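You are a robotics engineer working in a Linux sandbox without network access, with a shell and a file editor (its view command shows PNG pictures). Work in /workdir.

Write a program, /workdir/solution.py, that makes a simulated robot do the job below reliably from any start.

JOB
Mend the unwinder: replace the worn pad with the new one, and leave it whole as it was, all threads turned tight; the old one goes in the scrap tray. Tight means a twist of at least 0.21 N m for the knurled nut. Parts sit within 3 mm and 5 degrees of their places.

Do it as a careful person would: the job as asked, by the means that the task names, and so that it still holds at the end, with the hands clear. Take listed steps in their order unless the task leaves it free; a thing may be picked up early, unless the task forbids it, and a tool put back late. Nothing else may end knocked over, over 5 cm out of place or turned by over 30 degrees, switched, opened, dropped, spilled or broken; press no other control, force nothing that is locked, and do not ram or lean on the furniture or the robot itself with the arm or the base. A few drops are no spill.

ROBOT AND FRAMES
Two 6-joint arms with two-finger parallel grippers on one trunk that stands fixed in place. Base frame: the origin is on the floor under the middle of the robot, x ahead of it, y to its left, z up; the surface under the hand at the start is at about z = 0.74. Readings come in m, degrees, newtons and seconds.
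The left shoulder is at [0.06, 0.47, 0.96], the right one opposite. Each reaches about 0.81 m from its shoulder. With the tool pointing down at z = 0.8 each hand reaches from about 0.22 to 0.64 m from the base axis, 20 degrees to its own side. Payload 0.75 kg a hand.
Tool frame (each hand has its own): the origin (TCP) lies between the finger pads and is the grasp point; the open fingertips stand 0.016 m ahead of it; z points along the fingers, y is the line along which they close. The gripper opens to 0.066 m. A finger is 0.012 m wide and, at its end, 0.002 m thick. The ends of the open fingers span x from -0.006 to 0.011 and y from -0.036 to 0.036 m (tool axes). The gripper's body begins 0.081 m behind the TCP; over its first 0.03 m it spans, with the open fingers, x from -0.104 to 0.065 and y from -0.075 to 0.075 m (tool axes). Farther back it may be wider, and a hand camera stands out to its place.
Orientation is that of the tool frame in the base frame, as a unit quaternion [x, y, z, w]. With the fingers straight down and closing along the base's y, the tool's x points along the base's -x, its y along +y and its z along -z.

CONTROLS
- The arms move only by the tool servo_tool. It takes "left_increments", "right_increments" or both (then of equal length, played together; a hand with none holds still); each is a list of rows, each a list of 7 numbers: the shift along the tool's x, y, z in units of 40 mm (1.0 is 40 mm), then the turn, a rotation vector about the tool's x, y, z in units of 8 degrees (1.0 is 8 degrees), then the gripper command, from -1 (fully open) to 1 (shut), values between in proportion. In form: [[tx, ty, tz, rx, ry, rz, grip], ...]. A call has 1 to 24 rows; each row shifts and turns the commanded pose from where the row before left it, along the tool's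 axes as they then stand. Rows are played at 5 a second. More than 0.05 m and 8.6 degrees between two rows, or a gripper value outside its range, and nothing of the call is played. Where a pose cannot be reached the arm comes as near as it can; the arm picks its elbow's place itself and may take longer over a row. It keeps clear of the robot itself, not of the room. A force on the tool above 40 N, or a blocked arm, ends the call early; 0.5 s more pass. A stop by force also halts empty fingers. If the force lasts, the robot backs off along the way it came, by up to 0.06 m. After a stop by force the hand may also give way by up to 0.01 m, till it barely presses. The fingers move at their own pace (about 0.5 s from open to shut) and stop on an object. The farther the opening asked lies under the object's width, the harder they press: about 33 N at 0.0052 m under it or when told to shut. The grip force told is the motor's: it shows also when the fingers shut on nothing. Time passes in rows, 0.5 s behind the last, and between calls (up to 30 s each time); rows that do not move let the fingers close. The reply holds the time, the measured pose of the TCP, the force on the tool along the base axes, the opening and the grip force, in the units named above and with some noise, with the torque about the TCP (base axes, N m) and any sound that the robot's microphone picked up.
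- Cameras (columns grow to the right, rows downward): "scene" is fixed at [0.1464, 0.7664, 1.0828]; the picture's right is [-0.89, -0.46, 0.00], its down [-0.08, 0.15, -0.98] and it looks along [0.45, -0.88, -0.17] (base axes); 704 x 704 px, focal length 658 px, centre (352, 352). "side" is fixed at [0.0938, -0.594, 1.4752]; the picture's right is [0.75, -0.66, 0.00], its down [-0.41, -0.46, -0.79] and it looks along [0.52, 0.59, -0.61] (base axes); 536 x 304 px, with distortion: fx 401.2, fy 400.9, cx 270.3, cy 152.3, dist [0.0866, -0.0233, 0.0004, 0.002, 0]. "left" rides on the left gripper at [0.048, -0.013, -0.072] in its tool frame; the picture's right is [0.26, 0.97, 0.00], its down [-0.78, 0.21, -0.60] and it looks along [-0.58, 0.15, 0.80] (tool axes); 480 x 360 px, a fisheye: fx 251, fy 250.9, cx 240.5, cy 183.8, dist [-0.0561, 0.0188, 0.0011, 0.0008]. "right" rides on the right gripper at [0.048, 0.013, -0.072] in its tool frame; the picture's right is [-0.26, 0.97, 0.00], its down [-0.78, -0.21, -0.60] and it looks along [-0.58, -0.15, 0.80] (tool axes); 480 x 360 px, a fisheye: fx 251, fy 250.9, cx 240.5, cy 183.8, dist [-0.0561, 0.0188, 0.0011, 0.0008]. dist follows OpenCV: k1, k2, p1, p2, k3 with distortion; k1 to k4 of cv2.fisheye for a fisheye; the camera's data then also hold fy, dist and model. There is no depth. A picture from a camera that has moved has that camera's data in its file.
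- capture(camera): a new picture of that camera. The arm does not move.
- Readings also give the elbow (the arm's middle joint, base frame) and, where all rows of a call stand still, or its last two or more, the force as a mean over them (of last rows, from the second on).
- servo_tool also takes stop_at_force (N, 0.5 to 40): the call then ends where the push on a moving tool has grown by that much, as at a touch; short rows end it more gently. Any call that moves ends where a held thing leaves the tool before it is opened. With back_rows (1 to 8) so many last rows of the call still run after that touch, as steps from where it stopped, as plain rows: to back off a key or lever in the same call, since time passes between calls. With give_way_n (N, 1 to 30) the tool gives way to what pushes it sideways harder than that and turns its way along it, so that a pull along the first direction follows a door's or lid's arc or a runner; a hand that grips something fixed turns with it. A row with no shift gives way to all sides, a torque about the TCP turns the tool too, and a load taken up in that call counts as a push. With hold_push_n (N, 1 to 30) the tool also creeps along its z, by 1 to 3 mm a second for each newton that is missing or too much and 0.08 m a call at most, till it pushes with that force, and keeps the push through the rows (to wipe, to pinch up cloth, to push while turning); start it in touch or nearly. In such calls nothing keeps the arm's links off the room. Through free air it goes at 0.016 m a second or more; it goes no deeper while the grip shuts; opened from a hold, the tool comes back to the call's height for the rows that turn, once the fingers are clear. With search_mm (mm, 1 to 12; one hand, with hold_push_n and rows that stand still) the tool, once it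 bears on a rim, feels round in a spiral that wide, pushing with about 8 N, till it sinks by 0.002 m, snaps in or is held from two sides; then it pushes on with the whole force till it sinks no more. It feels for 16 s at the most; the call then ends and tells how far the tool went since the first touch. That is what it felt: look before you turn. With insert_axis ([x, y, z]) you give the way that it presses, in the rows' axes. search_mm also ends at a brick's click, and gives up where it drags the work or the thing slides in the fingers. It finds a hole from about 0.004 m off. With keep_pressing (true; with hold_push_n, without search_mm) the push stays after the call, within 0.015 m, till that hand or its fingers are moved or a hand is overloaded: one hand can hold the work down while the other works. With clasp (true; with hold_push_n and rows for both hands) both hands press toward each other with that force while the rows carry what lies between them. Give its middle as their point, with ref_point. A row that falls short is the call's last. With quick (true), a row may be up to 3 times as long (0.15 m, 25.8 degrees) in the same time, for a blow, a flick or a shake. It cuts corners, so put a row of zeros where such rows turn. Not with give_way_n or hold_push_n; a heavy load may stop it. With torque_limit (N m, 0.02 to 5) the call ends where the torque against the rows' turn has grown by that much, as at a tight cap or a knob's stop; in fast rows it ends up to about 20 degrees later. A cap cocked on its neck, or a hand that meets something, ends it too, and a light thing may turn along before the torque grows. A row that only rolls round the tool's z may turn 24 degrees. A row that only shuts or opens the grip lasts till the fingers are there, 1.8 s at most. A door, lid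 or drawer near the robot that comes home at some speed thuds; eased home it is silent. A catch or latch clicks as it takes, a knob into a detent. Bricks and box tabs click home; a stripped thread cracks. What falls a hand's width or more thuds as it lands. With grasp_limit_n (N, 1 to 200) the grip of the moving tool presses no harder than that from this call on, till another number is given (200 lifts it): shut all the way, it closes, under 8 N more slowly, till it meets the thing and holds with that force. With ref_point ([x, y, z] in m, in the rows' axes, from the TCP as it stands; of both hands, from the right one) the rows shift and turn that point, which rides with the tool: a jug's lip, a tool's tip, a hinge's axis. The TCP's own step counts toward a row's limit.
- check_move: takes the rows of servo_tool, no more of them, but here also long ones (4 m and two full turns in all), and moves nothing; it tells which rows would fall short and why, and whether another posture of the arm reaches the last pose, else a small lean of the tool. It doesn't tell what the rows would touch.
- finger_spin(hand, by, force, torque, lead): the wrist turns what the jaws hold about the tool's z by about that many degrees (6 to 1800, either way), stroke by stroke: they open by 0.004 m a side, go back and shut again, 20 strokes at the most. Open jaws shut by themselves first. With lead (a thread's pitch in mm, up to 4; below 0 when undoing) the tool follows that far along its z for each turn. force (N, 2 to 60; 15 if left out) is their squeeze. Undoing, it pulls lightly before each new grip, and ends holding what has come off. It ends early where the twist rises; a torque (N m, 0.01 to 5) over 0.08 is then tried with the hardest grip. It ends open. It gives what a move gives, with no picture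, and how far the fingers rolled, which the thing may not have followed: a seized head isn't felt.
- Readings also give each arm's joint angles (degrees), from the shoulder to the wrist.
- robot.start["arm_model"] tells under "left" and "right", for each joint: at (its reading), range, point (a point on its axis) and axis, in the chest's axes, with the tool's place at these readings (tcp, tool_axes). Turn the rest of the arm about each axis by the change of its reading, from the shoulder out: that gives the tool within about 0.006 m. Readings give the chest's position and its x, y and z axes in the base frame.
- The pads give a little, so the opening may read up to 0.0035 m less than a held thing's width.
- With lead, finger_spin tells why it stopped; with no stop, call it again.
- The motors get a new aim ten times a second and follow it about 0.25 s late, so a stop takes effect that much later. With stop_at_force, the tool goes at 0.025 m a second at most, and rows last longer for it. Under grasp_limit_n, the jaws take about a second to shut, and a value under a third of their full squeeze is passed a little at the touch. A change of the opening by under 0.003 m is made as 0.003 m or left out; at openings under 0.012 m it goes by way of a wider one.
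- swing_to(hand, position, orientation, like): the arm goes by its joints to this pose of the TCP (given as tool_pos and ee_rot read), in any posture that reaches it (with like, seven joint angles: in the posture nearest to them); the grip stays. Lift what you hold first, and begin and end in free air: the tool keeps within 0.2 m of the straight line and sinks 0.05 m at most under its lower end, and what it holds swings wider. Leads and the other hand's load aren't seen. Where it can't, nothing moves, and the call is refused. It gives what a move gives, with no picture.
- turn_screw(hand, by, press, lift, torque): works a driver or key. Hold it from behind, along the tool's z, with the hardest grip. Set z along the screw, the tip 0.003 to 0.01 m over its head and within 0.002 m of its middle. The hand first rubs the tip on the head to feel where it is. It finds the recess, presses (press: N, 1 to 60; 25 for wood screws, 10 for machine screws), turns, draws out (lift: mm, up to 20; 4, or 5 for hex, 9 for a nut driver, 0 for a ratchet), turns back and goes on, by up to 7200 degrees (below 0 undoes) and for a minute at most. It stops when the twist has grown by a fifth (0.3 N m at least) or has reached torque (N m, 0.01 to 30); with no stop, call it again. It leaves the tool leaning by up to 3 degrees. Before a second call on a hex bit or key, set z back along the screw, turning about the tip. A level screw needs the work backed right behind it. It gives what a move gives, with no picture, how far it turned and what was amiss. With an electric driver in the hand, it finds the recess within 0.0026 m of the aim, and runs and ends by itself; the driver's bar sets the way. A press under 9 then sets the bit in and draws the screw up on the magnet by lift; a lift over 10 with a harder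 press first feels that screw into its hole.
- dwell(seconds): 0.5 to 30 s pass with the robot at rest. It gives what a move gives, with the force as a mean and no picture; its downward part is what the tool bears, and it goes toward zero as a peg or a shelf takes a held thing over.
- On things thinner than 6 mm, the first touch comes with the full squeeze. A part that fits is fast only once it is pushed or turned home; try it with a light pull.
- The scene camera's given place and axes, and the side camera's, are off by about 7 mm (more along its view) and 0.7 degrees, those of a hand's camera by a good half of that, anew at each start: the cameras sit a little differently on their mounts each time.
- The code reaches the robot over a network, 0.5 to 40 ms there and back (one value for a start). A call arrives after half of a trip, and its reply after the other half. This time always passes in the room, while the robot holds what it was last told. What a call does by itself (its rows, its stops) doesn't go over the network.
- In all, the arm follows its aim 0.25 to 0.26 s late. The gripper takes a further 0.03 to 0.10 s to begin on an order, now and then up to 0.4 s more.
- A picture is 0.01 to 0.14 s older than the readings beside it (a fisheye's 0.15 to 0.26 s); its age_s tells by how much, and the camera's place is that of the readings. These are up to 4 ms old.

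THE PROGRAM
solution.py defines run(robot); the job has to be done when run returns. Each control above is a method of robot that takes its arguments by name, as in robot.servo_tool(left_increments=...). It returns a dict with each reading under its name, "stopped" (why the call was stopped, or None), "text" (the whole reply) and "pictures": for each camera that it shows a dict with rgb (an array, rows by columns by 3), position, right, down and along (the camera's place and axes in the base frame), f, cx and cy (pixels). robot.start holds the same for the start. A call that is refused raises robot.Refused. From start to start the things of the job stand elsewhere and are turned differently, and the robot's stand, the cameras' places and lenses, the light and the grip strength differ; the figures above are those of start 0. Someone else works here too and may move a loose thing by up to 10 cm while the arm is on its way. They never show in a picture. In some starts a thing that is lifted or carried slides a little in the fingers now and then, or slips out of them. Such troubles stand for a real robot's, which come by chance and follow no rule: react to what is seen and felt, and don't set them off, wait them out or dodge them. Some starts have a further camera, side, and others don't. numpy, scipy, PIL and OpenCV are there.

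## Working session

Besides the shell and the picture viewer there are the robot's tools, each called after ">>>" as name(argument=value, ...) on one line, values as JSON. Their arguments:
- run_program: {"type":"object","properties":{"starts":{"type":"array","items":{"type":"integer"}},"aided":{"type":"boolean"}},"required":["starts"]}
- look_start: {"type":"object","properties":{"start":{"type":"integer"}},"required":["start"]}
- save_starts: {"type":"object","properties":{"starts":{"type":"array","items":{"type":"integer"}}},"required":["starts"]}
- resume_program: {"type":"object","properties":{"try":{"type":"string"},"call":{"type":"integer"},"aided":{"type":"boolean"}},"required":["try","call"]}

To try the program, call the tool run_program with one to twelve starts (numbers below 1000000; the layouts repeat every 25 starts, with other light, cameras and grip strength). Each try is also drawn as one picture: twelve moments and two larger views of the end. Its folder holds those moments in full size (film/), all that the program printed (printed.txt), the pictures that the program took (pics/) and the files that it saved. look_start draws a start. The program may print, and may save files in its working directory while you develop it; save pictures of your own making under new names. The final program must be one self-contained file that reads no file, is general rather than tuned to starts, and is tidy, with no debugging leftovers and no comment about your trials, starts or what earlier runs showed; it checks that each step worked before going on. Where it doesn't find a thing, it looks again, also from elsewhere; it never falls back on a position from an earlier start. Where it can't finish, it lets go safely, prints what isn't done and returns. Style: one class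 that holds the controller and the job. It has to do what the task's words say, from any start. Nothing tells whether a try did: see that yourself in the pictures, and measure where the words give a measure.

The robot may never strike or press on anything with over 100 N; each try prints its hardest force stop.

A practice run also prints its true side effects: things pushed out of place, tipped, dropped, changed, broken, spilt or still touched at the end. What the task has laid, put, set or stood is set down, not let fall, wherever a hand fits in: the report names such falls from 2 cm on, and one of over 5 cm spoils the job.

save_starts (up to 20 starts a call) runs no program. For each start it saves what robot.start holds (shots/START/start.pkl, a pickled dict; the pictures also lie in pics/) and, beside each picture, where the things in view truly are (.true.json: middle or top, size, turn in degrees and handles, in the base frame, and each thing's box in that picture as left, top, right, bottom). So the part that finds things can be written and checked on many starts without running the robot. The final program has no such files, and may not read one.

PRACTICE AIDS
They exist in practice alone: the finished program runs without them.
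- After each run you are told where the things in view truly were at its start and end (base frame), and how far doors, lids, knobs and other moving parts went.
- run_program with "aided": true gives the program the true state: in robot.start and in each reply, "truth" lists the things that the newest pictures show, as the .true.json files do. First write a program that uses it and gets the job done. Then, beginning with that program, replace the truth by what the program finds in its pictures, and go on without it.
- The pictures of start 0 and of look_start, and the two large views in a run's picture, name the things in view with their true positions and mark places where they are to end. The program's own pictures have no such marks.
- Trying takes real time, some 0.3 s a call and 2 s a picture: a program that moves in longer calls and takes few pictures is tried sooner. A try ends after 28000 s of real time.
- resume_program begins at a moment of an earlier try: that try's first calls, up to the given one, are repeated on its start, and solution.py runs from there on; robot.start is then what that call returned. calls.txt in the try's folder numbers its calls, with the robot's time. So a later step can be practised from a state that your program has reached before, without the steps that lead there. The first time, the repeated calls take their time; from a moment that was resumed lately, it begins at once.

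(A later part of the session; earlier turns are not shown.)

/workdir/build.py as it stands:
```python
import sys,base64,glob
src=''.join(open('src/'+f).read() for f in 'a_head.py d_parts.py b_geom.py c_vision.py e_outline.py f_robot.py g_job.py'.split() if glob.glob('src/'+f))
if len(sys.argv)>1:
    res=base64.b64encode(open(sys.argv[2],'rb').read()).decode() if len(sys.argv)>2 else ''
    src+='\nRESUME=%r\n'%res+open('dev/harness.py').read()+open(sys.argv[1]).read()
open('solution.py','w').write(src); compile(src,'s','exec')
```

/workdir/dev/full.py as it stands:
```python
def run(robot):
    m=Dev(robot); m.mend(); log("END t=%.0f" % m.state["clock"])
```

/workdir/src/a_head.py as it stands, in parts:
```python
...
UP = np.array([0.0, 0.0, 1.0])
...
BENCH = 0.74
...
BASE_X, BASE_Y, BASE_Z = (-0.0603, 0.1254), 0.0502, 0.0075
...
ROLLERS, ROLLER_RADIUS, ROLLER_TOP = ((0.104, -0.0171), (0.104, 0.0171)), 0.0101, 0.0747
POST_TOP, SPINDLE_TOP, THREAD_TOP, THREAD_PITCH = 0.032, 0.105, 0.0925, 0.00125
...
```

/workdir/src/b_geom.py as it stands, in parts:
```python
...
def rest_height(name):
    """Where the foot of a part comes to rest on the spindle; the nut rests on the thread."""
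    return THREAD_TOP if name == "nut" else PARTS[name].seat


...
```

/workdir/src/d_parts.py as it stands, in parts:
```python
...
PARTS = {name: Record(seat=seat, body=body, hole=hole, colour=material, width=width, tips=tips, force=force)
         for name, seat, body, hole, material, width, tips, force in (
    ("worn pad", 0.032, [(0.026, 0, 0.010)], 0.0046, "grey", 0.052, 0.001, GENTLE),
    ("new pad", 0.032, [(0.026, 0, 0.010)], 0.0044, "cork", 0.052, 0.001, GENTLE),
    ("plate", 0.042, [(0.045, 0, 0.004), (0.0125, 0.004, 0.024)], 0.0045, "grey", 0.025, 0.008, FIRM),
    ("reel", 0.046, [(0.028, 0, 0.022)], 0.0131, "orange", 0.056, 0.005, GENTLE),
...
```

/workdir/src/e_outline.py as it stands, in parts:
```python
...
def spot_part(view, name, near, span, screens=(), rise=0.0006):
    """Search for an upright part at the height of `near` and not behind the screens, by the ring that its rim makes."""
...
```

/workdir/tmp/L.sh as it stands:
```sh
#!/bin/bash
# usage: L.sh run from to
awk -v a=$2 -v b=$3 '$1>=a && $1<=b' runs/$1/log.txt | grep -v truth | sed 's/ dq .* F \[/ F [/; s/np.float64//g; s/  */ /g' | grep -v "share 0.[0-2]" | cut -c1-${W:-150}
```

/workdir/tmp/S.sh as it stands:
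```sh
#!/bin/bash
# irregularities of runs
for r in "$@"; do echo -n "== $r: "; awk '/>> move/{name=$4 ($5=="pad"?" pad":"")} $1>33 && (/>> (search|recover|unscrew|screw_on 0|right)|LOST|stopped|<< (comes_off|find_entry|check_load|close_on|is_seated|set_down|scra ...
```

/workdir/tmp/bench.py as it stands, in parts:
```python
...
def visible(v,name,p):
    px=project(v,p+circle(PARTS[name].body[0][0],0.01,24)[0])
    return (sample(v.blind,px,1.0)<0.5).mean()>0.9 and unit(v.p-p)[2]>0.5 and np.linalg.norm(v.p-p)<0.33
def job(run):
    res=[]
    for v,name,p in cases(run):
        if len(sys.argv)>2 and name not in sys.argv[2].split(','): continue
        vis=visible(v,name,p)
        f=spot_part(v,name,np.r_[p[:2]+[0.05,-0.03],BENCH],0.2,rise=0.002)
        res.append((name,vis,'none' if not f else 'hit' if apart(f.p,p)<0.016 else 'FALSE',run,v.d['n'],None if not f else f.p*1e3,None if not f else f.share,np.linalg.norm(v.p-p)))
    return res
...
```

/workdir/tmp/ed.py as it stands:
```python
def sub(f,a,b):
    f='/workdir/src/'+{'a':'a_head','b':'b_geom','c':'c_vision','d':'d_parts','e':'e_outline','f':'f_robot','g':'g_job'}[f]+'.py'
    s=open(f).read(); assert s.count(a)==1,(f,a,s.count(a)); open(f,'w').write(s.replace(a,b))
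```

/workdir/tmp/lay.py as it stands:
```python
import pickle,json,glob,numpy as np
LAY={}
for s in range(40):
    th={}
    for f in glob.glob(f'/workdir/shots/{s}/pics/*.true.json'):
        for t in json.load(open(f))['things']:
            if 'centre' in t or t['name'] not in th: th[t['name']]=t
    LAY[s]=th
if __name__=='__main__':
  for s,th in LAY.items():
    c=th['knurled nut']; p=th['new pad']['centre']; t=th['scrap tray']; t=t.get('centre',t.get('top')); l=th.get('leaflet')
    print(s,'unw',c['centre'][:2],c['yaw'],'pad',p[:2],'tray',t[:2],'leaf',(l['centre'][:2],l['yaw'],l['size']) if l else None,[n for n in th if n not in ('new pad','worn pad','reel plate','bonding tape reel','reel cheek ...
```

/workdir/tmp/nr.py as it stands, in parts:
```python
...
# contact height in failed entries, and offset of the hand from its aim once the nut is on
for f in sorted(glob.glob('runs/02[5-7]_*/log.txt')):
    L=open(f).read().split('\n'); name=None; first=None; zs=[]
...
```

```bash
cd /workdir && python3 - <<'EOF'
s=open('tmp/bench.py').read()
s=s.replace("f=spot_part(v,name,np.r_[p[:2]+[0.05,-0.03],BENCH],0.2,rise=0.002)","f=spot_part(v,name,np.r_[p[:2]+[0.05,-0.03],BENCH],0.3,scr(v,name),rise=0.003)")
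s=s.replace("def job(run):",'''def scr(v,besides):
    own = [(x, y, 0.014, BASE_Z) for x in np.linspace(-0.05, 0.115, 12) for y in np.linspace(-0.039, 0.039, 6)]
    own += [(x, y, ROLLER_RADIUS, ROLLER_TOP) for x, y in ROLLERS]+[(0, 0, 0.02, POST_TOP), (0, 0, 0.005, SPINDLE_TOP)]
    p,R=v.d['unwinder']
    blocks = [(*(p + R @ [x, y, 0])[:2], radius, height) for x, y, radius, height in own]
    feet = {name: p+rest_height(name)*UP for name in v.d['stack']} | v.d['lying']
    blocks += [(*foot[:2], radius, foot[2] - BENCH + top) for name, foot in feet.items() if name != besides for radius, _, top in PARTS[name].body]
    return [(x, y, radius, BENCH, BENCH + top) for x, y, radius, top in blocks]
def job(run):''')
s=s.replace("        vis=visible(v,name,p)\n","        if len(v.d['stack'])+len(v.d['lying'])<6: continue\n        vis=visible(v,name,p)\n").replace("Pool(6)","Pool(2)")
open('tmp/bench.py','w').write(s)
EOF
time python3 tmp/bench.py '02[67]_*' > tmp/b_all.txt; cat tmp/b_all.txt | cut -c1-110
```

```text
('cheek', np.False_, 'FALSE') 7
('cheek', np.False_, 'hit') 104
('cheek', np.False_, 'none') 264
('cheek', np.True_, 'hit') 57
('new pad', np.False_, 'FALSE') 4
('new pad', np.False_, 'hit') 109
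('new pad', np.False_, 'none') 253
('new pad', np.True_, 'FALSE') 2
('new pad', np.True_, 'hit') 103
('new pad', np.True_, 'none') 2
('nut', np.False_, 'FALSE') 11
('nut', np.False_, 'hit') 73
('nut', np.False_, 'none') 295
('nut', np.True_, 'hit') 158
('nut', np.True_, 'none') 1
('plate', np.False_, 'FALSE') 1
('plate', np.False_, 'hit') 61
('plate', np.False_, 'none') 125
('plate', np.True_, 'hit') 33
('reel', np.False_, 'hit') 65
('reel', np.False_, 'none') 193
('reel', np.True_, 'hit') 70
('worn pad', np.True_, 'hit') 28
new pad none 026_start61 52 None None 0.33
new pad none 026_start61 76 None None 0.33
new pad FALSE 026_start64 378 [349.94 324.84 739.78] 0.7619047619047619 0.14
nut FALSE 026_start65 158 [734.33 327.76 740.54] 0.7083333333333334 0.20
nut FALSE 026_start65 198 [734.46 327.92 740.5 ] 0.6875 0.20
nut FALSE 026_start65 238 [527.99 244.12 741.01] 0.7083333333333334 0.18
nut FALSE 026_start65 244 [734.23 327.86 740.24] 0.7395833333333334 0.20
nut FALSE 026_start65 288 [733.45 327.67 740.01] 0.6875 0.20
nut FALSE 026_start65 411 [737.15 255.97 741.24] 0.6979166666666666 0.32
nut FALSE 026_start65 541 [733.74 327.55 740.39] 0.6979166666666666 0.20
new pad FALSE 026_start67 115 [826.17 -32.6  739.26] 0.6770833333333334 0.22
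new pad FALSE 026_start67 235 [833.98 -35.55 740.09] 0.6145833333333334 0.21
nut FALSE 026_start67 235 [474.6  204.53 740.01] 0.7142857142857143 0.20
nut FALSE 026_start76 297 [465.36  85.31 741.01] 0.684931506849315 0.20
nut FALSE 026_start76 486 [291.51  96.52 737.87] 0.6875 0.26
plate FALSE 026_start78 367 [720.66 381.31 743.95] 0.6931818181818182 0.56
nut none 026_start78 407 None None 0.29
nut FALSE 027_start26 273 [463.92  91.71 739.19] 0.7291666666666666 0.23
new pad FALSE 027_start26 457 [739.96 -38.14 740.28] 0.6470588235294118 0.29
new pad FALSE 027_start26 480 [732.4  -41.08 745.45] 0.6976744186046512 0.29
new pad FALSE 027_start26 530 [499.87  38.73 741.49] 0.9710144927536232 0.14
cheek FALSE 027_start28 301 [716.4  238.95 738.94] 0.6266666666666667 0.25
cheek FALSE 027_start28 324 [718.79 240.44 737.98] 0.6027397260273972 0.25
cheek FALSE 027_start28 367 [719.59 240.58 738.58] 0.5921052631578947 0.25
cheek FALSE 027_start28 444 [718.89 240.   738.4 ] 0.5866666666666667 0.25
cheek FALSE 027_start28 647 [714.26 217.68 749.07] 0.5909090909090909 0.32
cheek FALSE 027_start28 772 [724.84 241.78 741.15] 0.6527777777777778 0.23
cheek FALSE 027_start28 841 [724.73 241.94 741.28] 0.64 0.23
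real	2m12.300s
user	4m8.554s
sys	0m9.134s
```

```bash
cd /workdir && grep -n "0.0147" src/d_parts.py && PYTHONPATH=tmp python3 - <<'EOF'
from ed import sub
sub('g','''        except (Unfinished, self.robot.Refused) as reason:
''','''        except (Unfinished, self.robot.Refused, np.linalg.LinAlgError) as reason:
''')
EOF
python3 build.py dev/full.py
```

```text
11:    ("nut", 0.085, [(0.0147, 0, 0.015)], 0.0045, "brass", 0.030, 0.002, FIRM))}
```

>>> run_program(starts=[101,103,88,72,75,77,79,80,81,82,83,84])

```text
start 101: the program ran to its end; ended at 863 s after 755 calls; force stops 0; side effects: none; picture: runs/028_start101/film.png
truly, at the start (base frame, m): new pad middle [0.478, 0.11, 0.745], turned -148.0 degrees; reel plate middle [0.497, -0.066, 0.794], turned -105.0 degrees; bonding tape reel middle [0.497, -0.066, 0.797], turned -105.0 degrees; reel cheek middle [0.497, -0.066, 0.816], turned -105.0 degrees; knurled nut middle [0.497, -0.066, 0.832], turned -105.0 degrees; scrap tray top [0.427, -0.409, 0.743], turned -105.0 degrees; scrap tray middle [0.427, -0.409, 0.751], turned -105.0 degrees; leaflet middle [0.689, -0.22, 0.873], turned -97.0 degrees
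truly, at the end (base frame, m): new pad middle [0.497, -0.065, 0.777], turned -175.0 degrees; reel plate middle [0.497, -0.066, 0.794], turned -104.0 degrees; bonding tape reel middle [0.498, -0.065, 0.797], turned -105.0 degrees; reel cheek middle [0.496, -0.066, 0.816], turned -103.0 degrees; knurled nut middle [0.497, -0.066, 0.832], turned 98.0 degrees; worn pad middle [0.43, -0.414, 0.748], turned -135.0 degrees; scrap tray top [0.429, -0.416, 0.743], turned -104.0 degrees; scrap tray middle [0.429, -0.416, 0.751], turned -104.0 degrees; leaflet middle [0.689, -0.22, 0.873], turned -97.0 degrees
The unwinder is mended.

start 103: the program ran to its end; ended at 859 s after 733 calls; force stops 0; side effects: none; picture: runs/028_start103/film.png
truly, at the start (base frame, m): new pad middle [0.396, 0.279, 0.745], turned 96.0 degrees; reel plate middle [0.542, 0.14, 0.794], turned -78.0 degrees; bonding tape reel middle [0.542, 0.14, 0.797], turned -78.0 degrees; reel cheek middle [0.542, 0.14, 0.816], turned -78.0 degrees; knurled nut middle [0.542, 0.14, 0.832], turned -78.0 degrees; scrap tray top [0.637, -0.197, 0.743], turned -78.0 degrees; leaflet middle [0.767, 0.172, 0.873], turned -85.0 degrees
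truly, at the end (base frame, m): new pad middle [0.542, 0.14, 0.777], turned 92.0 degrees; reel plate middle [0.542, 0.139, 0.794], turned -80.0 degrees; bonding tape reel middle [0.543, 0.139, 0.797], turned -81.0 degrees; reel cheek middle [0.542, 0.139, 0.816], turned -81.0 degrees; knurled nut middle [0.542, 0.14, 0.832], turned 140.0 degrees; worn pad middle [0.621, -0.204, 0.748], turned -134.0 degrees; scrap tray top [0.634, -0.199, 0.743], turned -77.0 degrees
The unwinder is mended.

start 88: the program ran to its end; ended at 863 s after 766 calls; force stops 0; side effects: none; picture: runs/028_start88/film.png
truly, at the start (base frame, m): new pad middle [0.507, 0.181, 0.745], turned 72.0 degrees; reel plate middle [0.509, 0.089, 0.794], turned -75.0 degrees; bonding tape reel middle [0.509, 0.089, 0.797], turned -75.0 degrees; reel cheek middle [0.509, 0.089, 0.816], turned -75.0 degrees; knurled nut middle [0.509, 0.089, 0.832], turned -75.0 degrees; scrap tray top [0.617, -0.245, 0.743], turned -75.0 degrees; scrap tray middle [0.617, -0.245, 0.751], turned -75.0 degrees
truly, at the end (base frame, m): reel plate middle [0.51, 0.089, 0.794], turned -76.0 degrees; bonding tape reel middle [0.51, 0.088, 0.797], turned -77.0 degrees; reel cheek middle [0.509, 0.089, 0.816], turned -85.0 degrees; knurled nut middle [0.509, 0.089, 0.832], turned 135.0 degrees; worn pad middle [0.621, -0.239, 0.748], turned -130.0 degrees; scrap tray top [0.621, -0.241, 0.743], turned -75.0 degrees; scrap tray middle [0.621, -0.241, 0.751], turned -75.0 degrees
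The unwinder is mended.

start 72: the program ran to its end; ended at 805 s after 706 calls; force stops 0; side effects: none; picture: runs/028_start72/film.png
truly, at the start (base frame, m): new pad middle [0.287, 0.262, 0.745], turned 73.0 degrees; reel plate middle [0.368, 0.343, 0.794], turned -53.0 degrees; bonding tape reel middle [0.368, 0.343, 0.797], turned -53.0 degrees; reel cheek middle [0.368, 0.343, 0.816], turned -53.0 degrees; knurled nut middle [0.368, 0.343, 0.832], turned -53.0 degrees; scrap tray top [0.594, 0.074, 0.743], turned -53.0 degrees; leaflet middle [0.492, 0.5, 0.873], turned -63.0 degrees; scrap tray middle [0.594, 0.074, 0.751], turned -53.0 degrees
truly, at the end (base frame, m): new pad middle [0.369, 0.343, 0.777], turned 112.0 degrees; reel plate middle [0.368, 0.343, 0.794], turned -59.0 degrees; bonding tape reel middle [0.369, 0.343, 0.797], turned -60.0 degrees; reel cheek middle [0.369, 0.343, 0.816], turned -61.0 degrees; knurled nut middle [0.368, 0.343, 0.832], turned 145.0 degrees; worn pad middle [0.595, 0.077, 0.748], turned -69.0 degrees; scrap tray top [0.597, 0.077, 0.743], turned -54.0 degrees; leaflet middle [0.492, 0.5, 0.873], turned -63.0 degrees
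The unwinder is mended.

start 75: the program ran to its end; ended at 854 s after 744 calls; force stops 0; side effects: none; picture: runs/028_start75/film.png
truly, at the start (base frame, m): new pad middle [0.441, 0.047, 0.745], turned -116.0 degrees; reel plate middle [0.522, 0.099, 0.794], turned -84.0 degrees; bonding tape reel middle [0.522, 0.099, 0.797], turned -84.0 degrees; reel cheek middle [0.522, 0.099, 0.816], turned -84.0 degrees; knurled nut middle [0.522, 0.099, 0.832], turned -84.0 degrees; worn pad middle [0.522, 0.099, 0.777], turned -84.0 degrees; scrap tray top [0.578, -0.247, 0.743], turned -84.0 degrees; scrap tray middle [0.578, -0.247, 0.751], turned -84.0 degrees
truly, at the end (base frame, m): new pad middle [0.522, 0.099, 0.777], turned -107.0 degrees; reel plate middle [0.522, 0.099, 0.794], turned -85.0 degrees; bonding tape reel middle [0.522, 0.099, 0.797], turned -85.0 degrees; reel cheek middle [0.521, 0.099, 0.816], turned -85.0 degrees; knurled nut middle [0.522, 0.099, 0.832], turned 123.0 degrees; worn pad middle [0.579, -0.248, 0.748], turned -141.0 degrees; scrap tray top [0.579, -0.246, 0.743], turned -84.0 degrees; scrap tray middle [0.579, -0.246, 0.751], turned -84.0 degrees
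The unwinder is mended.

start 77: the program ran to its end; ended at 790 s after 702 calls; force stops 0; side effects: none; picture: runs/028_start77/film.png
truly, at the start (base frame, m): new pad middle [0.399, 0.029, 0.745], turned -37.0 degrees; reel plate middle [0.494, 0.123, 0.794], turned -84.0 degrees; bonding tape reel middle [0.494, 0.123, 0.797], turned -84.0 degrees; reel cheek middle [0.494, 0.123, 0.816], turned -84.0 degrees; knurled nut middle [0.494, 0.123, 0.832], turned -84.0 degrees; worn pad middle [0.494, 0.123, 0.777], turned -84.0 degrees; scrap tray top [0.553, -0.223, 0.743], turned -84.0 degrees; scrap tray middle [0.553, -0.223, 0.751], turned -84.0 degrees
truly, at the end (base frame, m): new pad middle [0.494, 0.122, 0.777], turned -24.0 degrees; reel plate middle [0.494, 0.123, 0.794], turned -84.0 degrees; bonding tape reel middle [0.494, 0.122, 0.797], turned -84.0 degrees; reel cheek middle [0.495, 0.123, 0.816], turned -84.0 degrees; knurled nut middle [0.494, 0.123, 0.832], turned 134.0 degrees; worn pad middle [0.557, -0.222, 0.748], turned -149.0 degrees; scrap tray top [0.554, -0.223, 0.743], turned -84.0 degrees; scrap tray middle [0.554, -0.223, 0.751], turned -84.0 degrees
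The unwinder is mended.

start 79: the program ran to its end; ended at 808 s after 717 calls; force stops 0; side effects: none; picture: runs/028_start79/film.png
truly, at the start (base frame, m): new pad middle [0.592, 0.196, 0.745], turned 101.0 degrees; reel plate middle [0.496, 0.142, 0.794], turned -82.0 degrees; bonding tape reel middle [0.496, 0.142, 0.797], turned -82.0 degrees; reel cheek middle [0.496, 0.142, 0.816], turned -82.0 degrees; knurled nut middle [0.496, 0.142, 0.832], turned -82.0 degrees; worn pad middle [0.496, 0.142, 0.777], turned -82.0 degrees; scrap tray top [0.567, -0.202, 0.743], turned -82.0 degrees; scrap tray middle [0.567, -0.202, 0.751], turned -82.0 degrees
truly, at the end (base frame, m): new pad middle [0.496, 0.141, 0.777], turned 93.0 degrees; reel plate middle [0.495, 0.142, 0.794], turned -83.0 degrees; bonding tape reel middle [0.496, 0.142, 0.797], turned -88.0 degrees; reel cheek middle [0.496, 0.141, 0.816], turned -82.0 degrees; knurled nut middle [0.496, 0.142, 0.832], turned 140.0 degrees; worn pad middle [0.574, -0.199, 0.748], turned -141.0 degrees; scrap tray top [0.568, -0.201, 0.743], turned -81.0 degrees; scrap tray middle [0.568, -0.201, 0.751], turned -81.0 degrees
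The unwinder is mended.

start 80: the program ran to its end; ended at 792 s after 699 calls; force stops 0; side effects: none; picture: runs/028_start80/film.png
truly, at the start (base frame, m): new pad middle [0.543, 0.327, 0.745], turned -13.0 degrees; reel plate middle [0.495, 0.2, 0.794], turned -77.0 degrees; bonding tape reel middle [0.495, 0.2, 0.797], turned -77.0 degrees; reel cheek middle [0.495, 0.2, 0.816], turned -77.0 degrees; knurled nut middle [0.495, 0.2, 0.832], turned -77.0 degrees; worn pad middle [0.495, 0.2, 0.777], turned -77.0 degrees; scrap tray top [0.593, -0.136, 0.743], turned -77.0 degrees; scrap tray middle [0.593, -0.136, 0.751], turned -77.0 degrees
truly, at the end (base frame, m): new pad middle [0.495, 0.2, 0.777], turned -28.0 degrees; reel plate middle [0.494, 0.2, 0.794], turned -77.0 degrees; bonding tape reel middle [0.495, 0.2, 0.797], turned -88.0 degrees; reel cheek middle [0.495, 0.2, 0.816], turned -79.0 degrees; knurled nut middle [0.495, 0.2, 0.832], turned 148.0 degrees; worn pad middle [0.601, -0.134, 0.748], turned -124.0 degrees; scrap tray top [0.594, -0.136, 0.743], turned -77.0 degrees
The unwinder is mended.

start 81: the program ran to its end; ended at 835 s after 728 calls; force stops 0; side effects: none; picture: runs/028_start81/film.png
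truly, at the start (base frame, m): new pad middle [0.493, 0.293, 0.745], turned 38.0 degrees; reel plate middle [0.416, 0.246, 0.794], turned -59.0 degrees; bonding tape reel middle [0.416, 0.246, 0.797], turned -59.0 degrees; reel cheek middle [0.416, 0.246, 0.816], turned -59.0 degrees; knurled nut middle [0.416, 0.246, 0.832], turned -59.0 degrees; worn pad middle [0.416, 0.246, 0.777], turned -59.0 degrees; scrap tray top [0.612, -0.044, 0.743], turned -59.0 degrees; scrap tray middle [0.612, -0.044, 0.751], turned -59.0 degrees; leaflet middle [0.676, 0.471, 0.873], turned -55.0 degrees
truly, at the end (base frame, m): new pad middle [0.416, 0.246, 0.777], turned 43.0 degrees; reel plate middle [0.415, 0.246, 0.794], turned -59.0 degrees; bonding tape reel middle [0.416, 0.247, 0.797], turned -60.0 degrees; reel cheek middle [0.415, 0.246, 0.816], turned -60.0 degrees; knurled nut middle [0.416, 0.246, 0.832], turned 141.0 degrees; worn pad middle [0.614, -0.043, 0.748], turned -96.0 degrees; scrap tray top [0.612, -0.044, 0.743], turned -59.0 degrees; leaflet middle [0.676, 0.471, 0.873], turned -55.0 degrees
The unwinder is mended.

start 82: the program ran to its end; ended at 813 s after 726 calls; force stops 0; side effects: none; picture: runs/028_start82/film.png
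truly, at the start (base frame, m): new pad middle [0.484, 0.293, 0.745], turned 40.0 degrees; reel plate middle [0.485, 0.142, 0.794], turned -76.0 degrees; bonding tape reel middle [0.485, 0.142, 0.797], turned -76.0 degrees; reel cheek middle [0.485, 0.142, 0.816], turned -76.0 degrees; knurled nut middle [0.485, 0.142, 0.832], turned -76.0 degrees; scrap tray top [0.587, -0.193, 0.743], turned -76.0 degrees; leaflet middle [0.702, 0.156, 0.873], turned -78.0 degrees; scrap tray middle [0.587, -0.193, 0.751], turned -76.0 degrees
truly, at the end (base frame, m): new pad middle [0.486, 0.142, 0.777], turned 27.0 degrees; reel plate middle [0.486, 0.142, 0.794], turned -80.0 degrees; bonding tape reel middle [0.486, 0.143, 0.797], turned -81.0 degrees; reel cheek middle [0.485, 0.143, 0.816], turned -83.0 degrees; knurled nut middle [0.485, 0.142, 0.832], turned 137.0 degrees; worn pad middle [0.591, -0.195, 0.748], turned -144.0 degrees; scrap tray top [0.589, -0.194, 0.743], turned -76.0 degrees; scrap tray middle [0.589, -0.194, 0.751], turned -76.0 degrees
The unwinder is mended.

start 83: the program ran to its end; ended at 751 s after 657 calls; force stops 0; side effects: none; picture: runs/028_start83/film.png
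truly, at the start (base frame, m): new pad middle [0.39, 0.127, 0.745], turned 53.0 degrees; reel plate middle [0.483, 0.104, 0.794], turned -82.0 degrees; bonding tape reel middle [0.483, 0.104, 0.797], turned -82.0 degrees; reel cheek middle [0.483, 0.104, 0.816], turned -82.0 degrees; knurled nut middle [0.483, 0.104, 0.832], turned -82.0 degrees; worn pad middle [0.483, 0.104, 0.777], turned -82.0 degrees; scrap tray top [0.551, -0.24, 0.743], turned -82.0 degrees; scrap tray middle [0.551, -0.24, 0.751], turned -82.0 degrees
truly, at the end (base frame, m): new pad middle [0.483, 0.104, 0.777], turned 42.0 degrees; reel plate middle [0.483, 0.104, 0.794], turned -92.0 degrees; bonding tape reel middle [0.484, 0.103, 0.797], turned -87.0 degrees; reel cheek middle [0.484, 0.104, 0.816], turned -85.0 degrees; knurled nut middle [0.483, 0.104, 0.832], turned 117.0 degrees; worn pad middle [0.553, -0.238, 0.748], turned -148.0 degrees; scrap tray top [0.552, -0.239, 0.743], turned -82.0 degrees; scrap tray middle [0.552, -0.239, 0.751], turned -82.0 degrees
The unwinder is mended.

start 84: the program ran to its end; ended at 840 s after 763 calls; force stops 0; side effects: none; picture: runs/028_start84/film.png
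truly, at the start (base frame, m): new pad middle [0.247, 0.099, 0.745], turned -41.0 degrees; reel plate middle [0.479, 0.095, 0.794], turned -75.0 degrees; bonding tape reel middle [0.479, 0.095, 0.797], turned -75.0 degrees; reel cheek middle [0.479, 0.095, 0.816], turned -75.0 degrees; knurled nut middle [0.479, 0.095, 0.832], turned -75.0 degrees; scrap tray top [0.587, -0.239, 0.743], turned -75.0 degrees; scrap tray middle [0.587, -0.239, 0.751], turned -75.0 degrees; leaflet middle [0.749, 0.157, 0.873], turned -72.0 degrees
truly, at the end (base frame, m): new pad middle [0.479, 0.095, 0.777], turned -33.0 degrees; reel plate middle [0.479, 0.095, 0.794], turned -86.0 degrees; bonding tape reel middle [0.479, 0.095, 0.797], turned -77.0 degrees; reel cheek middle [0.479, 0.094, 0.816], turned -78.0 degrees; knurled nut middle [0.479, 0.095, 0.832], turned 110.0 degrees; worn pad middle [0.588, -0.239, 0.748], turned -143.0 degrees; scrap tray top [0.588, -0.238, 0.743], turned -75.0 degrees; scrap tray middle [0.588, -0.238, 0.751], turned -75.0 degrees
The unwinder is mended.
```

```bash
cd /workdir; cp -r src bak/src_028; tmp/S.sh runs/028_* | sed 's/\[[a-z ]*\] [0-9]* settle False[^;]*;/s;/g' | cut -c1-1200; for r in runs/028_*; do echo -n "$r: "; awk '/>> unscrew/{printf " U "} />> screw_on/{printf " S "} />> tighten/{printf " T "} /<< height_on_spindle/{if($4>0.08||$4=="None")printf "%.1f ", $4*1000}' $r/log.txt; echo; done; sed -i "s/02\[5-7\]_/028_/; s/02\[56\]_/028_/" tmp/nr.py; python3 tmp/nr.py; grep -il -E "crack|thud" runs/028_*/log.txt
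```

```text
== runs/028_start101: s;s;s;s;s;[nut] 749 END t=863; twist: G 30 22 20 14 24 36 36 37 38 42 42 44 
== runs/028_start103: s;s;[nut] 726 END t=859; twist: G 21 28 30 25 31 33 36 38 40 36 41 49 
== runs/028_start72: s;[nut] 701 END t=805; twist: G 29 28 28 27 31 27 33 31 34 34 35 39 37 46 47 
== runs/028_start75: s;[plate] 271 LOST stopped in row 8 (left hand): the held thing left the tool; t;[plate] 271 recover plate t=322;[plate] 276 search plate t=328;s;[nut] 737 END t=854; twist: G 26 31 30 37 36 37 44 43 
== runs/028_start77: s;[nut] 696 END t=790; twist: G 32 40 41 46 
== runs/028_start79: [cheek] 149 LOST None | clock: 191.3 / left_tool_pos: [0.4949, 0.1396, 0.8448];[cheek] 149 recover cheek t=191;[reel] 471 search reel t=535;[nut] 709 END t=808; twist: G 27 29 27 29 29 31 38 38 39 43 44 
== runs/028_start80: [reel] 194 LOST None | clock: 235.2 / left_tool_pos: [0.4946, 0.1995, 0.8372];[reel] 194 recover reel t=235;[worn pad] 318 check_load False;[reel] 474 search reel t=536;[nut] 691 END t=792; twist: G 19 26 27 30 30 33 39 40 36 47 
== runs/028_start81: [worn pad] 354 search worn pad t=400;[nut] 722 END t=835; twist: G 30 36 17 19 12 23 34 30 38 28 38 54 53 
== runs/028_start82: [reel] 481 LOST stopped in row 11 (left hand): the held thing left the tool; ;[reel] 481 recover reel t=541;[reel] 485 search reel t=545;[nut] 719 END t=813; twist: G 11 28 27 28 36 33 37 36 37 36 48 46 
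== runs/028_start83: [nut] 651 END t=751; twist: G 33 35 35 35 35 39 45 45 
== runs/028_start84: [plate] 260 check_load False;[plate] 271 set_down False;[plate] 274 check_load False;s;s;[nut] 582 LOST stopped in row 7 (left hand): the held thing left the tool; t;[nut] 582 recover nut t=647;[nut] 587 search nut t=652;[nut] 746 END t=840; twist: G 30 26 18 14 26 27 37 41 40 42 
== runs/028_start88: s;s;s;[nut] 760 END t=863; twist: G 24 25 30 32 37 33 40 36 37 44 40 44 
runs/028_start101:  U 83.7 85.7 87.0 87.7 87.7 89.1 90.4 90.9 92.1 91.6  S 92.9 93.0 91.6 90.6 89.8 88.4 87.5 86.7 85.5  T 86.9 85.0 
runs/028_start103:  U 83.5 85.4 86.3 87.4 88.5 89.0 90.8 91.9 93.3  S 91.7 91.2 90.4 89.4 88.2 87.4 86.5 85.3 85.2  T 85.1 85.6 
runs/028_start72:  U 83.4 85.0 86.0 87.1 88.2 89.5 90.2 91.5 92.5  S 91.8 90.9 89.9 89.0 87.5 86.8 86.0 84.9  T 85.3 85.4 
runs/028_start75:  U 83.8 85.6 86.2 87.6 88.5 89.7 90.4 92.2 92.4  S 92.1 91.6 90.8 89.6 89.1 87.9 88.0 86.9 85.7  T 85.2 85.5 
runs/028_start77:  U 83.0 85.1 85.5 86.6 88.1 89.0 90.0 91.1 93.3  S 92.5 91.7 90.1 89.2 88.4 87.5 86.7 85.7  T 85.9 85.9 
runs/028_start79:  U 83.3 85.3 86.3 87.3 88.4 89.0 90.4 91.2 93.2  S 91.4 91.4 90.2 89.5 87.9 87.7 86.2 85.4  T 85.8 86.6 
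runs/028_start80:  U 84.6 86.2 86.7 87.8 88.9 90.3 91.2 92.6 93.6  S 92.5 91.7 90.9 89.9 88.3 88.0 87.0 85.9  T 85.1 85.5 
runs/028_start81:  U 83.8 85.6 86.8 88.1 89.0 90.2 90.8 92.1 92.6  S 92.2 91.7 91.3 90.1 89.1 87.7 87.1 85.7  T 85.5 85.7 
runs/028_start82:  U 84.0 85.2 86.8 87.7 88.7 89.4 90.3 91.5 92.8  S 92.1 91.5 90.6 89.9 88.7 87.7 86.8 85.7  T 86.1 85.9 
runs/028_start83:  U 83.9 85.3 86.7 87.7 89.0 90.1 91.0 92.0 92.3  S 92.7 92.1 91.0 89.8 88.8 88.1 86.8 86.2  T 85.3 84.6 
runs/028_start84:  U 85.2 86.4 87.2 88.5 89.1 90.5 91.2 92.2 93.5  S 93.0 92.8 91.4 90.3 89.1 88.3 87.3 86.4  T 85.3 84.6 
runs/028_start88:  U 84.7 86.2 87.1 88.7 89.6 89.9 91.5 92.1 93.2  S 93.4 92.1 90.9 90.1 89.2 87.6 86.3 86.2  T 84.8 85.2 
[1.3 1.2 1.3 1.1 0.9 1.  1.2] [0.7 0.4 0.5 0.4 0.4 0.6 0.5]
028_start101 along -0.6 across 0.0 []
028_start103 along -0.2 across -0.2 []
028_start72 along -0.3 across 0.5 []
028_start75 along -0.6 across 0.3 []
028_start77 along -0.4 across 0.4 []
028_start79 along -0.4 across 0.3 []
028_start80 along -0.5 across 0.0 []
028_start81 along -0.2 across 0.2 []
028_start82 along 0.3 across 0.1 []
028_start83 along 0.4 across -0.0 []
028_start84 along 0.4 across 0.3 []
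028_start88 along -0.4 across 0.4 []
runs/028_start75/log.txt
```

```bash
cd /workdir && grep -h -i -o -E ".{60}(crack|thud).{80}" runs/02*/log.txt | head; W=160 tmp/L.sh 028_start75 262 285 | grep -v fit; echo; W=160 tmp/L.sh 028_start84 252 290
```

```text
orce: 0.0 / right_elbow: [0.0282, -0.4829, 1.2641] / heard: thud / stopped in row 8 (left hand): the held thing left the tool; the commanded pos
262 press p [518.41 96.82 848.18] moved [ 0.07 -0.04 5.7 ] lag [-0.06 0.49 -3.79] F [3.4, -2.7, -6.3]
263 press p [518.15 97.34 853.76] moved [-0.26 0.52 5.57] lag [-0.32 1.01 -4.49] F [7.6, -5.3, -7.6]
264 press p [518.09 97.21 862.05] moved [-0.06 -0.14 8.29] lag [-0.39 0.88 -2.47] F [3.7, -1.4, -7.0]
265 press p [518.36 97.02 867.53] moved [ 0.27 -0.18 5.48] lag [-0.12 0.69 -3.26] F [1.7, -1.7, -6.8]
266 press p [518.08 97.34 874.36] moved [-0.28 0.31 6.83] lag [-0.39 1. -2.7 ] F [5.0, -2.1, -5.2]
266 feel True to [518.47 96.33 877.06] short [-0.39 1. -2.7 ]
266 << comes_off True
267 glide l [518.08 97.34 888. ] err [ 0.03 0.64 -2.51] [ 0.41 0.19 -0.05] F [2.5, -1.4, -6.5]
267 << pull_off None
267 >> park left t=315
267 >> free_spot left plate False t=315
267 << free_spot [460. 380. 740.]
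268 glide l [461.63 379.65 888. ] err [-1.04 -2.67 4.07] [-1.12 -0.77 -0.12] F [10.0, -1.3, -2.8]
268 >> check_load left t=318
270 << check_load True
270 >> set_down left [461.23 380.03 765.87] t=320
271 LOST stopped in row 8 (left hand): the held thing left the tool; the commanded pose is now the measured one | clock: 322.0 / left_tool_pos: [0.4655, 0.3841,
271 >> recover plate t=322
272 jaws left p [461.07 379.58 812.66] z [ 11.48 -2.61 -56.07] q [ 11.11 20.48 114.42 3.38 33.23 0.69] F [0.5, -0.6, -0.5] T [0.04, -0.21, -0.06] op 0.0506 0.0
273 glide l [461.07 379.58 847.66] err [-0.33 1.27 3.38] [ 0.09 -0.46 0.37] F [1.5, -0.2, -5.3]
274 glide l [460.73 380.84 888. ] err [-0.17 -0.19 -1.21] [-0.12 -0.16 -0.16] F [1.1, -1.4, -6.1]
276 >> search plate t=328
277 glide l [422.07 388.65 930. ] err [ 0.71 -0.16 0.54] [-0.13 -0.18 -0.22] F [1.6, -0.2, -5.4]
279 << search None
279 << recover None
279 >> pick_up left plate t=330
279 >> plan_grasp left plate [458.02 381.7 740. ] t=330
279 << plan_grasp ((-0.218259438666374), 0.20943951023931956)
280 jaws left p [423.13 388.78 931.34] z [ 0.2 -0.04 -57.3 ] q [ 11.02 7.5 105.62 3.39 66.78 0.21] F [0.7, 0.5, -4.9] T [-0.12, -0.24, 0.05] op 0.0506 0.0
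281 glide l [459.2 381.44 888. ] err [-0.48 -0.28 -2.36] [0.14 0.58 0.37] F [1.4, 0.3, 4.2]
284 glide l [457.17 380.13 809.4 ] err [ 0.39 -0.36 0.56] [-0.1 0.09 -0.25] F [0.9, 0.7, 3.2]

252 press p [473.36 99.52 847.9 ] moved [-0.31 -0.27 5.8 ] lag [-2.45 2.08 -3.86] F [1.7, -0.7, -7.5]
253 press p [474.15 99.48 854.22] moved [ 0.79 -0.04 6.32] lag [-1.66 2.04 -3.82] F [0.0, -1.0, -7.0]
254 press p [473.36 99.62 859.93] moved [-0.79 0.14 5.71] lag [-2.45 2.18 -4.38] F [3.2, -3.4, -6.0]
255 press p [473.31 99.6 866.55] moved [-0.05 -0.02 6.62] lag [-2.5 2.16 -4.03] F [1.4, -1.0, -7.4]
256 press p [473.39 99.75 872.5 ] moved [0.08 0.15 5.95] lag [-2.42 2.31 -4.35] F [0.9, -0.6, -6.8]
256 feel True to [475.81 97.44 876.85] short [-2.42 2.31 -4.35]
256 << comes_off True
257 glide l [473.39 99.75 888. ] err [-1.76 2.43 -3.9 ] [0.56 0.72 0.09] F [1.0, 0.0, -6.8]
257 << pull_off None
257 >> park left t=295
257 >> free_spot left plate False t=295
257 << free_spot [350. 30. 740.]
258 glide l [351.26 27.94 888. ] err [ 0.92 -1.11 2.03] [ 0.03 -0.53 0.14] F [7.4, -11.5, -2.9]
258 >> check_load left t=297
260 fit v260_0.jpg fit_part n 23 share 0.31 p [353.61 29.06 863. ] moved [ 2.46 0.16 -0.81] [ 0.1 -2.6 -0.01]
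260 fit v260_0.jpg fit_part n 28 share 0.37 p [349.68 30.09 858.15] moved [-1.48 1.19 -1.66] [-0.1 -0.48 -0. ]
260 fit v260_0.jpg fit_part n 27 share 0.35 p [351.43 28.42 855.92] moved [ 0.28 -0.48 0.1 ] [-0.73 -1.42 -0.01]
260 << check_load False
260 >> set_down left [351.26 27.94 766.21] t=298
261 glide l [351.26 27.94 811.21] err [ 0.07 -0.68 2.53] [-0.22 -0.39 -0.06] F [0.7, -1.6, 3.0]
262 glide l [351.26 27.94 796.21] err [-0.06 0.93 -1.61] [ 0.24 0.11 -0.22] F [-4.0, 5.9, 2.3]
262 settle True calls 1 err [-0.06 0.93 -1.61] [ 0.24 0.11 -0.22]
263 press p [351.65 28.15 789.76] moved [ 0.45 -0.72 -4.84] lag [ 0.44 -0.58 0.93] F [0.9, -1.8, 2.3]
264 press p [351.72 28.09 784.09] moved [ 0.06 -0.06 -5.67] lag [ 0.5 -0.51 1.04] F [0.4, -0.5, 3.4]
265 press p [352.35 26.97 779.83] moved [ 0.63 -1.12 -4.27] lag [ 1.12 -1.5 2.54] F [2.0, -2.6, 3.8]
266 press p [351.85 27.25 776.45] moved [-0.5 0.28 -3.38] lag [ 0.61 -1.09 4.93] F [-5.7, 10.2, 7.9]
267 feel False to [351.26 27.94 754.21] short [ 0.79 -0.71 22.36]
268 press p [352.87 26.43 776.55] moved [ 0.82 -0.8 -0.02] lag [ 1.02 -0.97 5.57] F [-7.3, 10.4, 7.1]
269 press p [354.28 23.31 776.11] moved [ 1.41 -3.13 -0.44] lag [ 2.63 -4.28 10.72] F [-7.0, 8.2, 12.5]
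270 feel False to [351.26 27.94 754.21] short [ 3.1 -4.44 21.98]
271 glide l [354.36 23.5 888. ] err [-0.07 2.93 -2.15] [0.23 0.05 0.68] F [0.6, -0.2, -7.6]
271 << set_down False
271 << park False
271 >> park left t=312
271 >> free_spot left plate False t=312
271 << free_spot [400. 430. 740.]
272 glide l [402.39 429.64 888. ] err [ 0.76 -5.39 0.84] [-1.22 -0.35 -0.38] F [5.4, -0.9, 0.1]
272 >> check_load left t=316
274 fit v274_0.jpg fit_part n 30 share 0.40 p [401.9 423.69 862.22] moved [ 0.95 -0.38 -0.37] [ 0. -0.16 0. ]
274 fit v274_0.jpg fit_part n 71 share 0.92 p [402.65 423.62 853.84] moved [ 1.7 -0.45 -4.75] [ 0.87 1.27 -0.02]
274 fit v274_0.jpg fit_part n 71 share 0.92 p [402.67 423.61 853.81] moved [ 1.71 -0.45 -0.77] [ 0.88 1.29 -0.02]
274 << check_load False
274 >> set_down left [399.97 430.41 774.98] t=317
275 glide l [399.97 430.41 819.98] err [ 0.05 -0.03 -1.75] [-0.18 0.33 -0.04] F [1.5, -0.7, 3.0]
276 glide l [399.97 430.41 804.98] err [0.7 0.6 0.05] [0.34 0.12 0.17] F [1.7, -0.4, 3.5]
276 settle True calls 1 err [0.7 0.6 0.05] [0.34 0.12 0.17]
277 press p [399.96 430.43 801.6 ] moved [-0.72 -0.58 -3.42] lag [-0.66 -0.53 0.08] F [2.5, -0.6, 2.9]
278 press p [400.44 430.53 798.13] moved [ 0.48 0.1 -3.47] lag [-0.12 -0.38 0.11] F [-3.3, -0.3, 3.1]
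279 press p [399.57 430.6 794.22] moved [-0.87 0.07 -3.91] lag [-0.93 -0.27 -0.29] F [1.6, 0.8, 2.7]
280 press p [400.33 429.95 791.64] moved [ 0.75 -0.64 -2.58] lag [-0.12 -0.86 0.63] F [-2.7, -0.5, 3.0]
281 press p [400.65 430.03 788.32] moved [ 0.32 0.07 -3.33] lag [ 0.27 -0.74 0.81] F [-2.5, -0.7, 2.4]
282 press p [400.72 430.06 784.51] moved [ 0.07 0.03 -3.81] lag [ 0.4 -0.66 0.51] F [-1.7, -0.3, 3.3]
283 press p [400.98 429.85 781.5 ] moved [ 0.26 -0.2 -3.01] lag [ 0.71 -0.81 1. ] F [-2.1, 0.7, 2.2]
284 press p [401.72 429.92 778.01] moved [ 0.74 0.07 -3.49] lag [ 1.51 -0.69 1.02] F [2.0, 0.7, 3.5]
285 press p [400.21 429.77 774.45] moved [-1.5 -0.15 -3.57] lag [ 0.06 -0.79 0.96] F [-1.6, -0.3, 5.6]
286 press p [401.28 429.72 774.07] moved [ 1.07 -0.05 -0.38] lag [ 1.19 -0.79 4.08] F [-10.9, 1.6, 16.6]
287 feel False to [399.97 430.41 762.98] short [ 1.72 -1.27 11.5 ]
288 jaws left p [401.8 430.24 774.39] z [ 14.38 -2.21 -55.42] q [ 6.41 17.86 132.28 3.28 13.52 -4.01] F [1.7, 0.5, -0.4] T [0.01, 0.11, 0.07] op 0.0511 0.0
289 glide l [401.8 430.24 809.39] err [-1.79 0.04 2.11] [-0.09 -0.03 0.11] F [-0.8, 0.3, -7.5]
289 << set_down True
```

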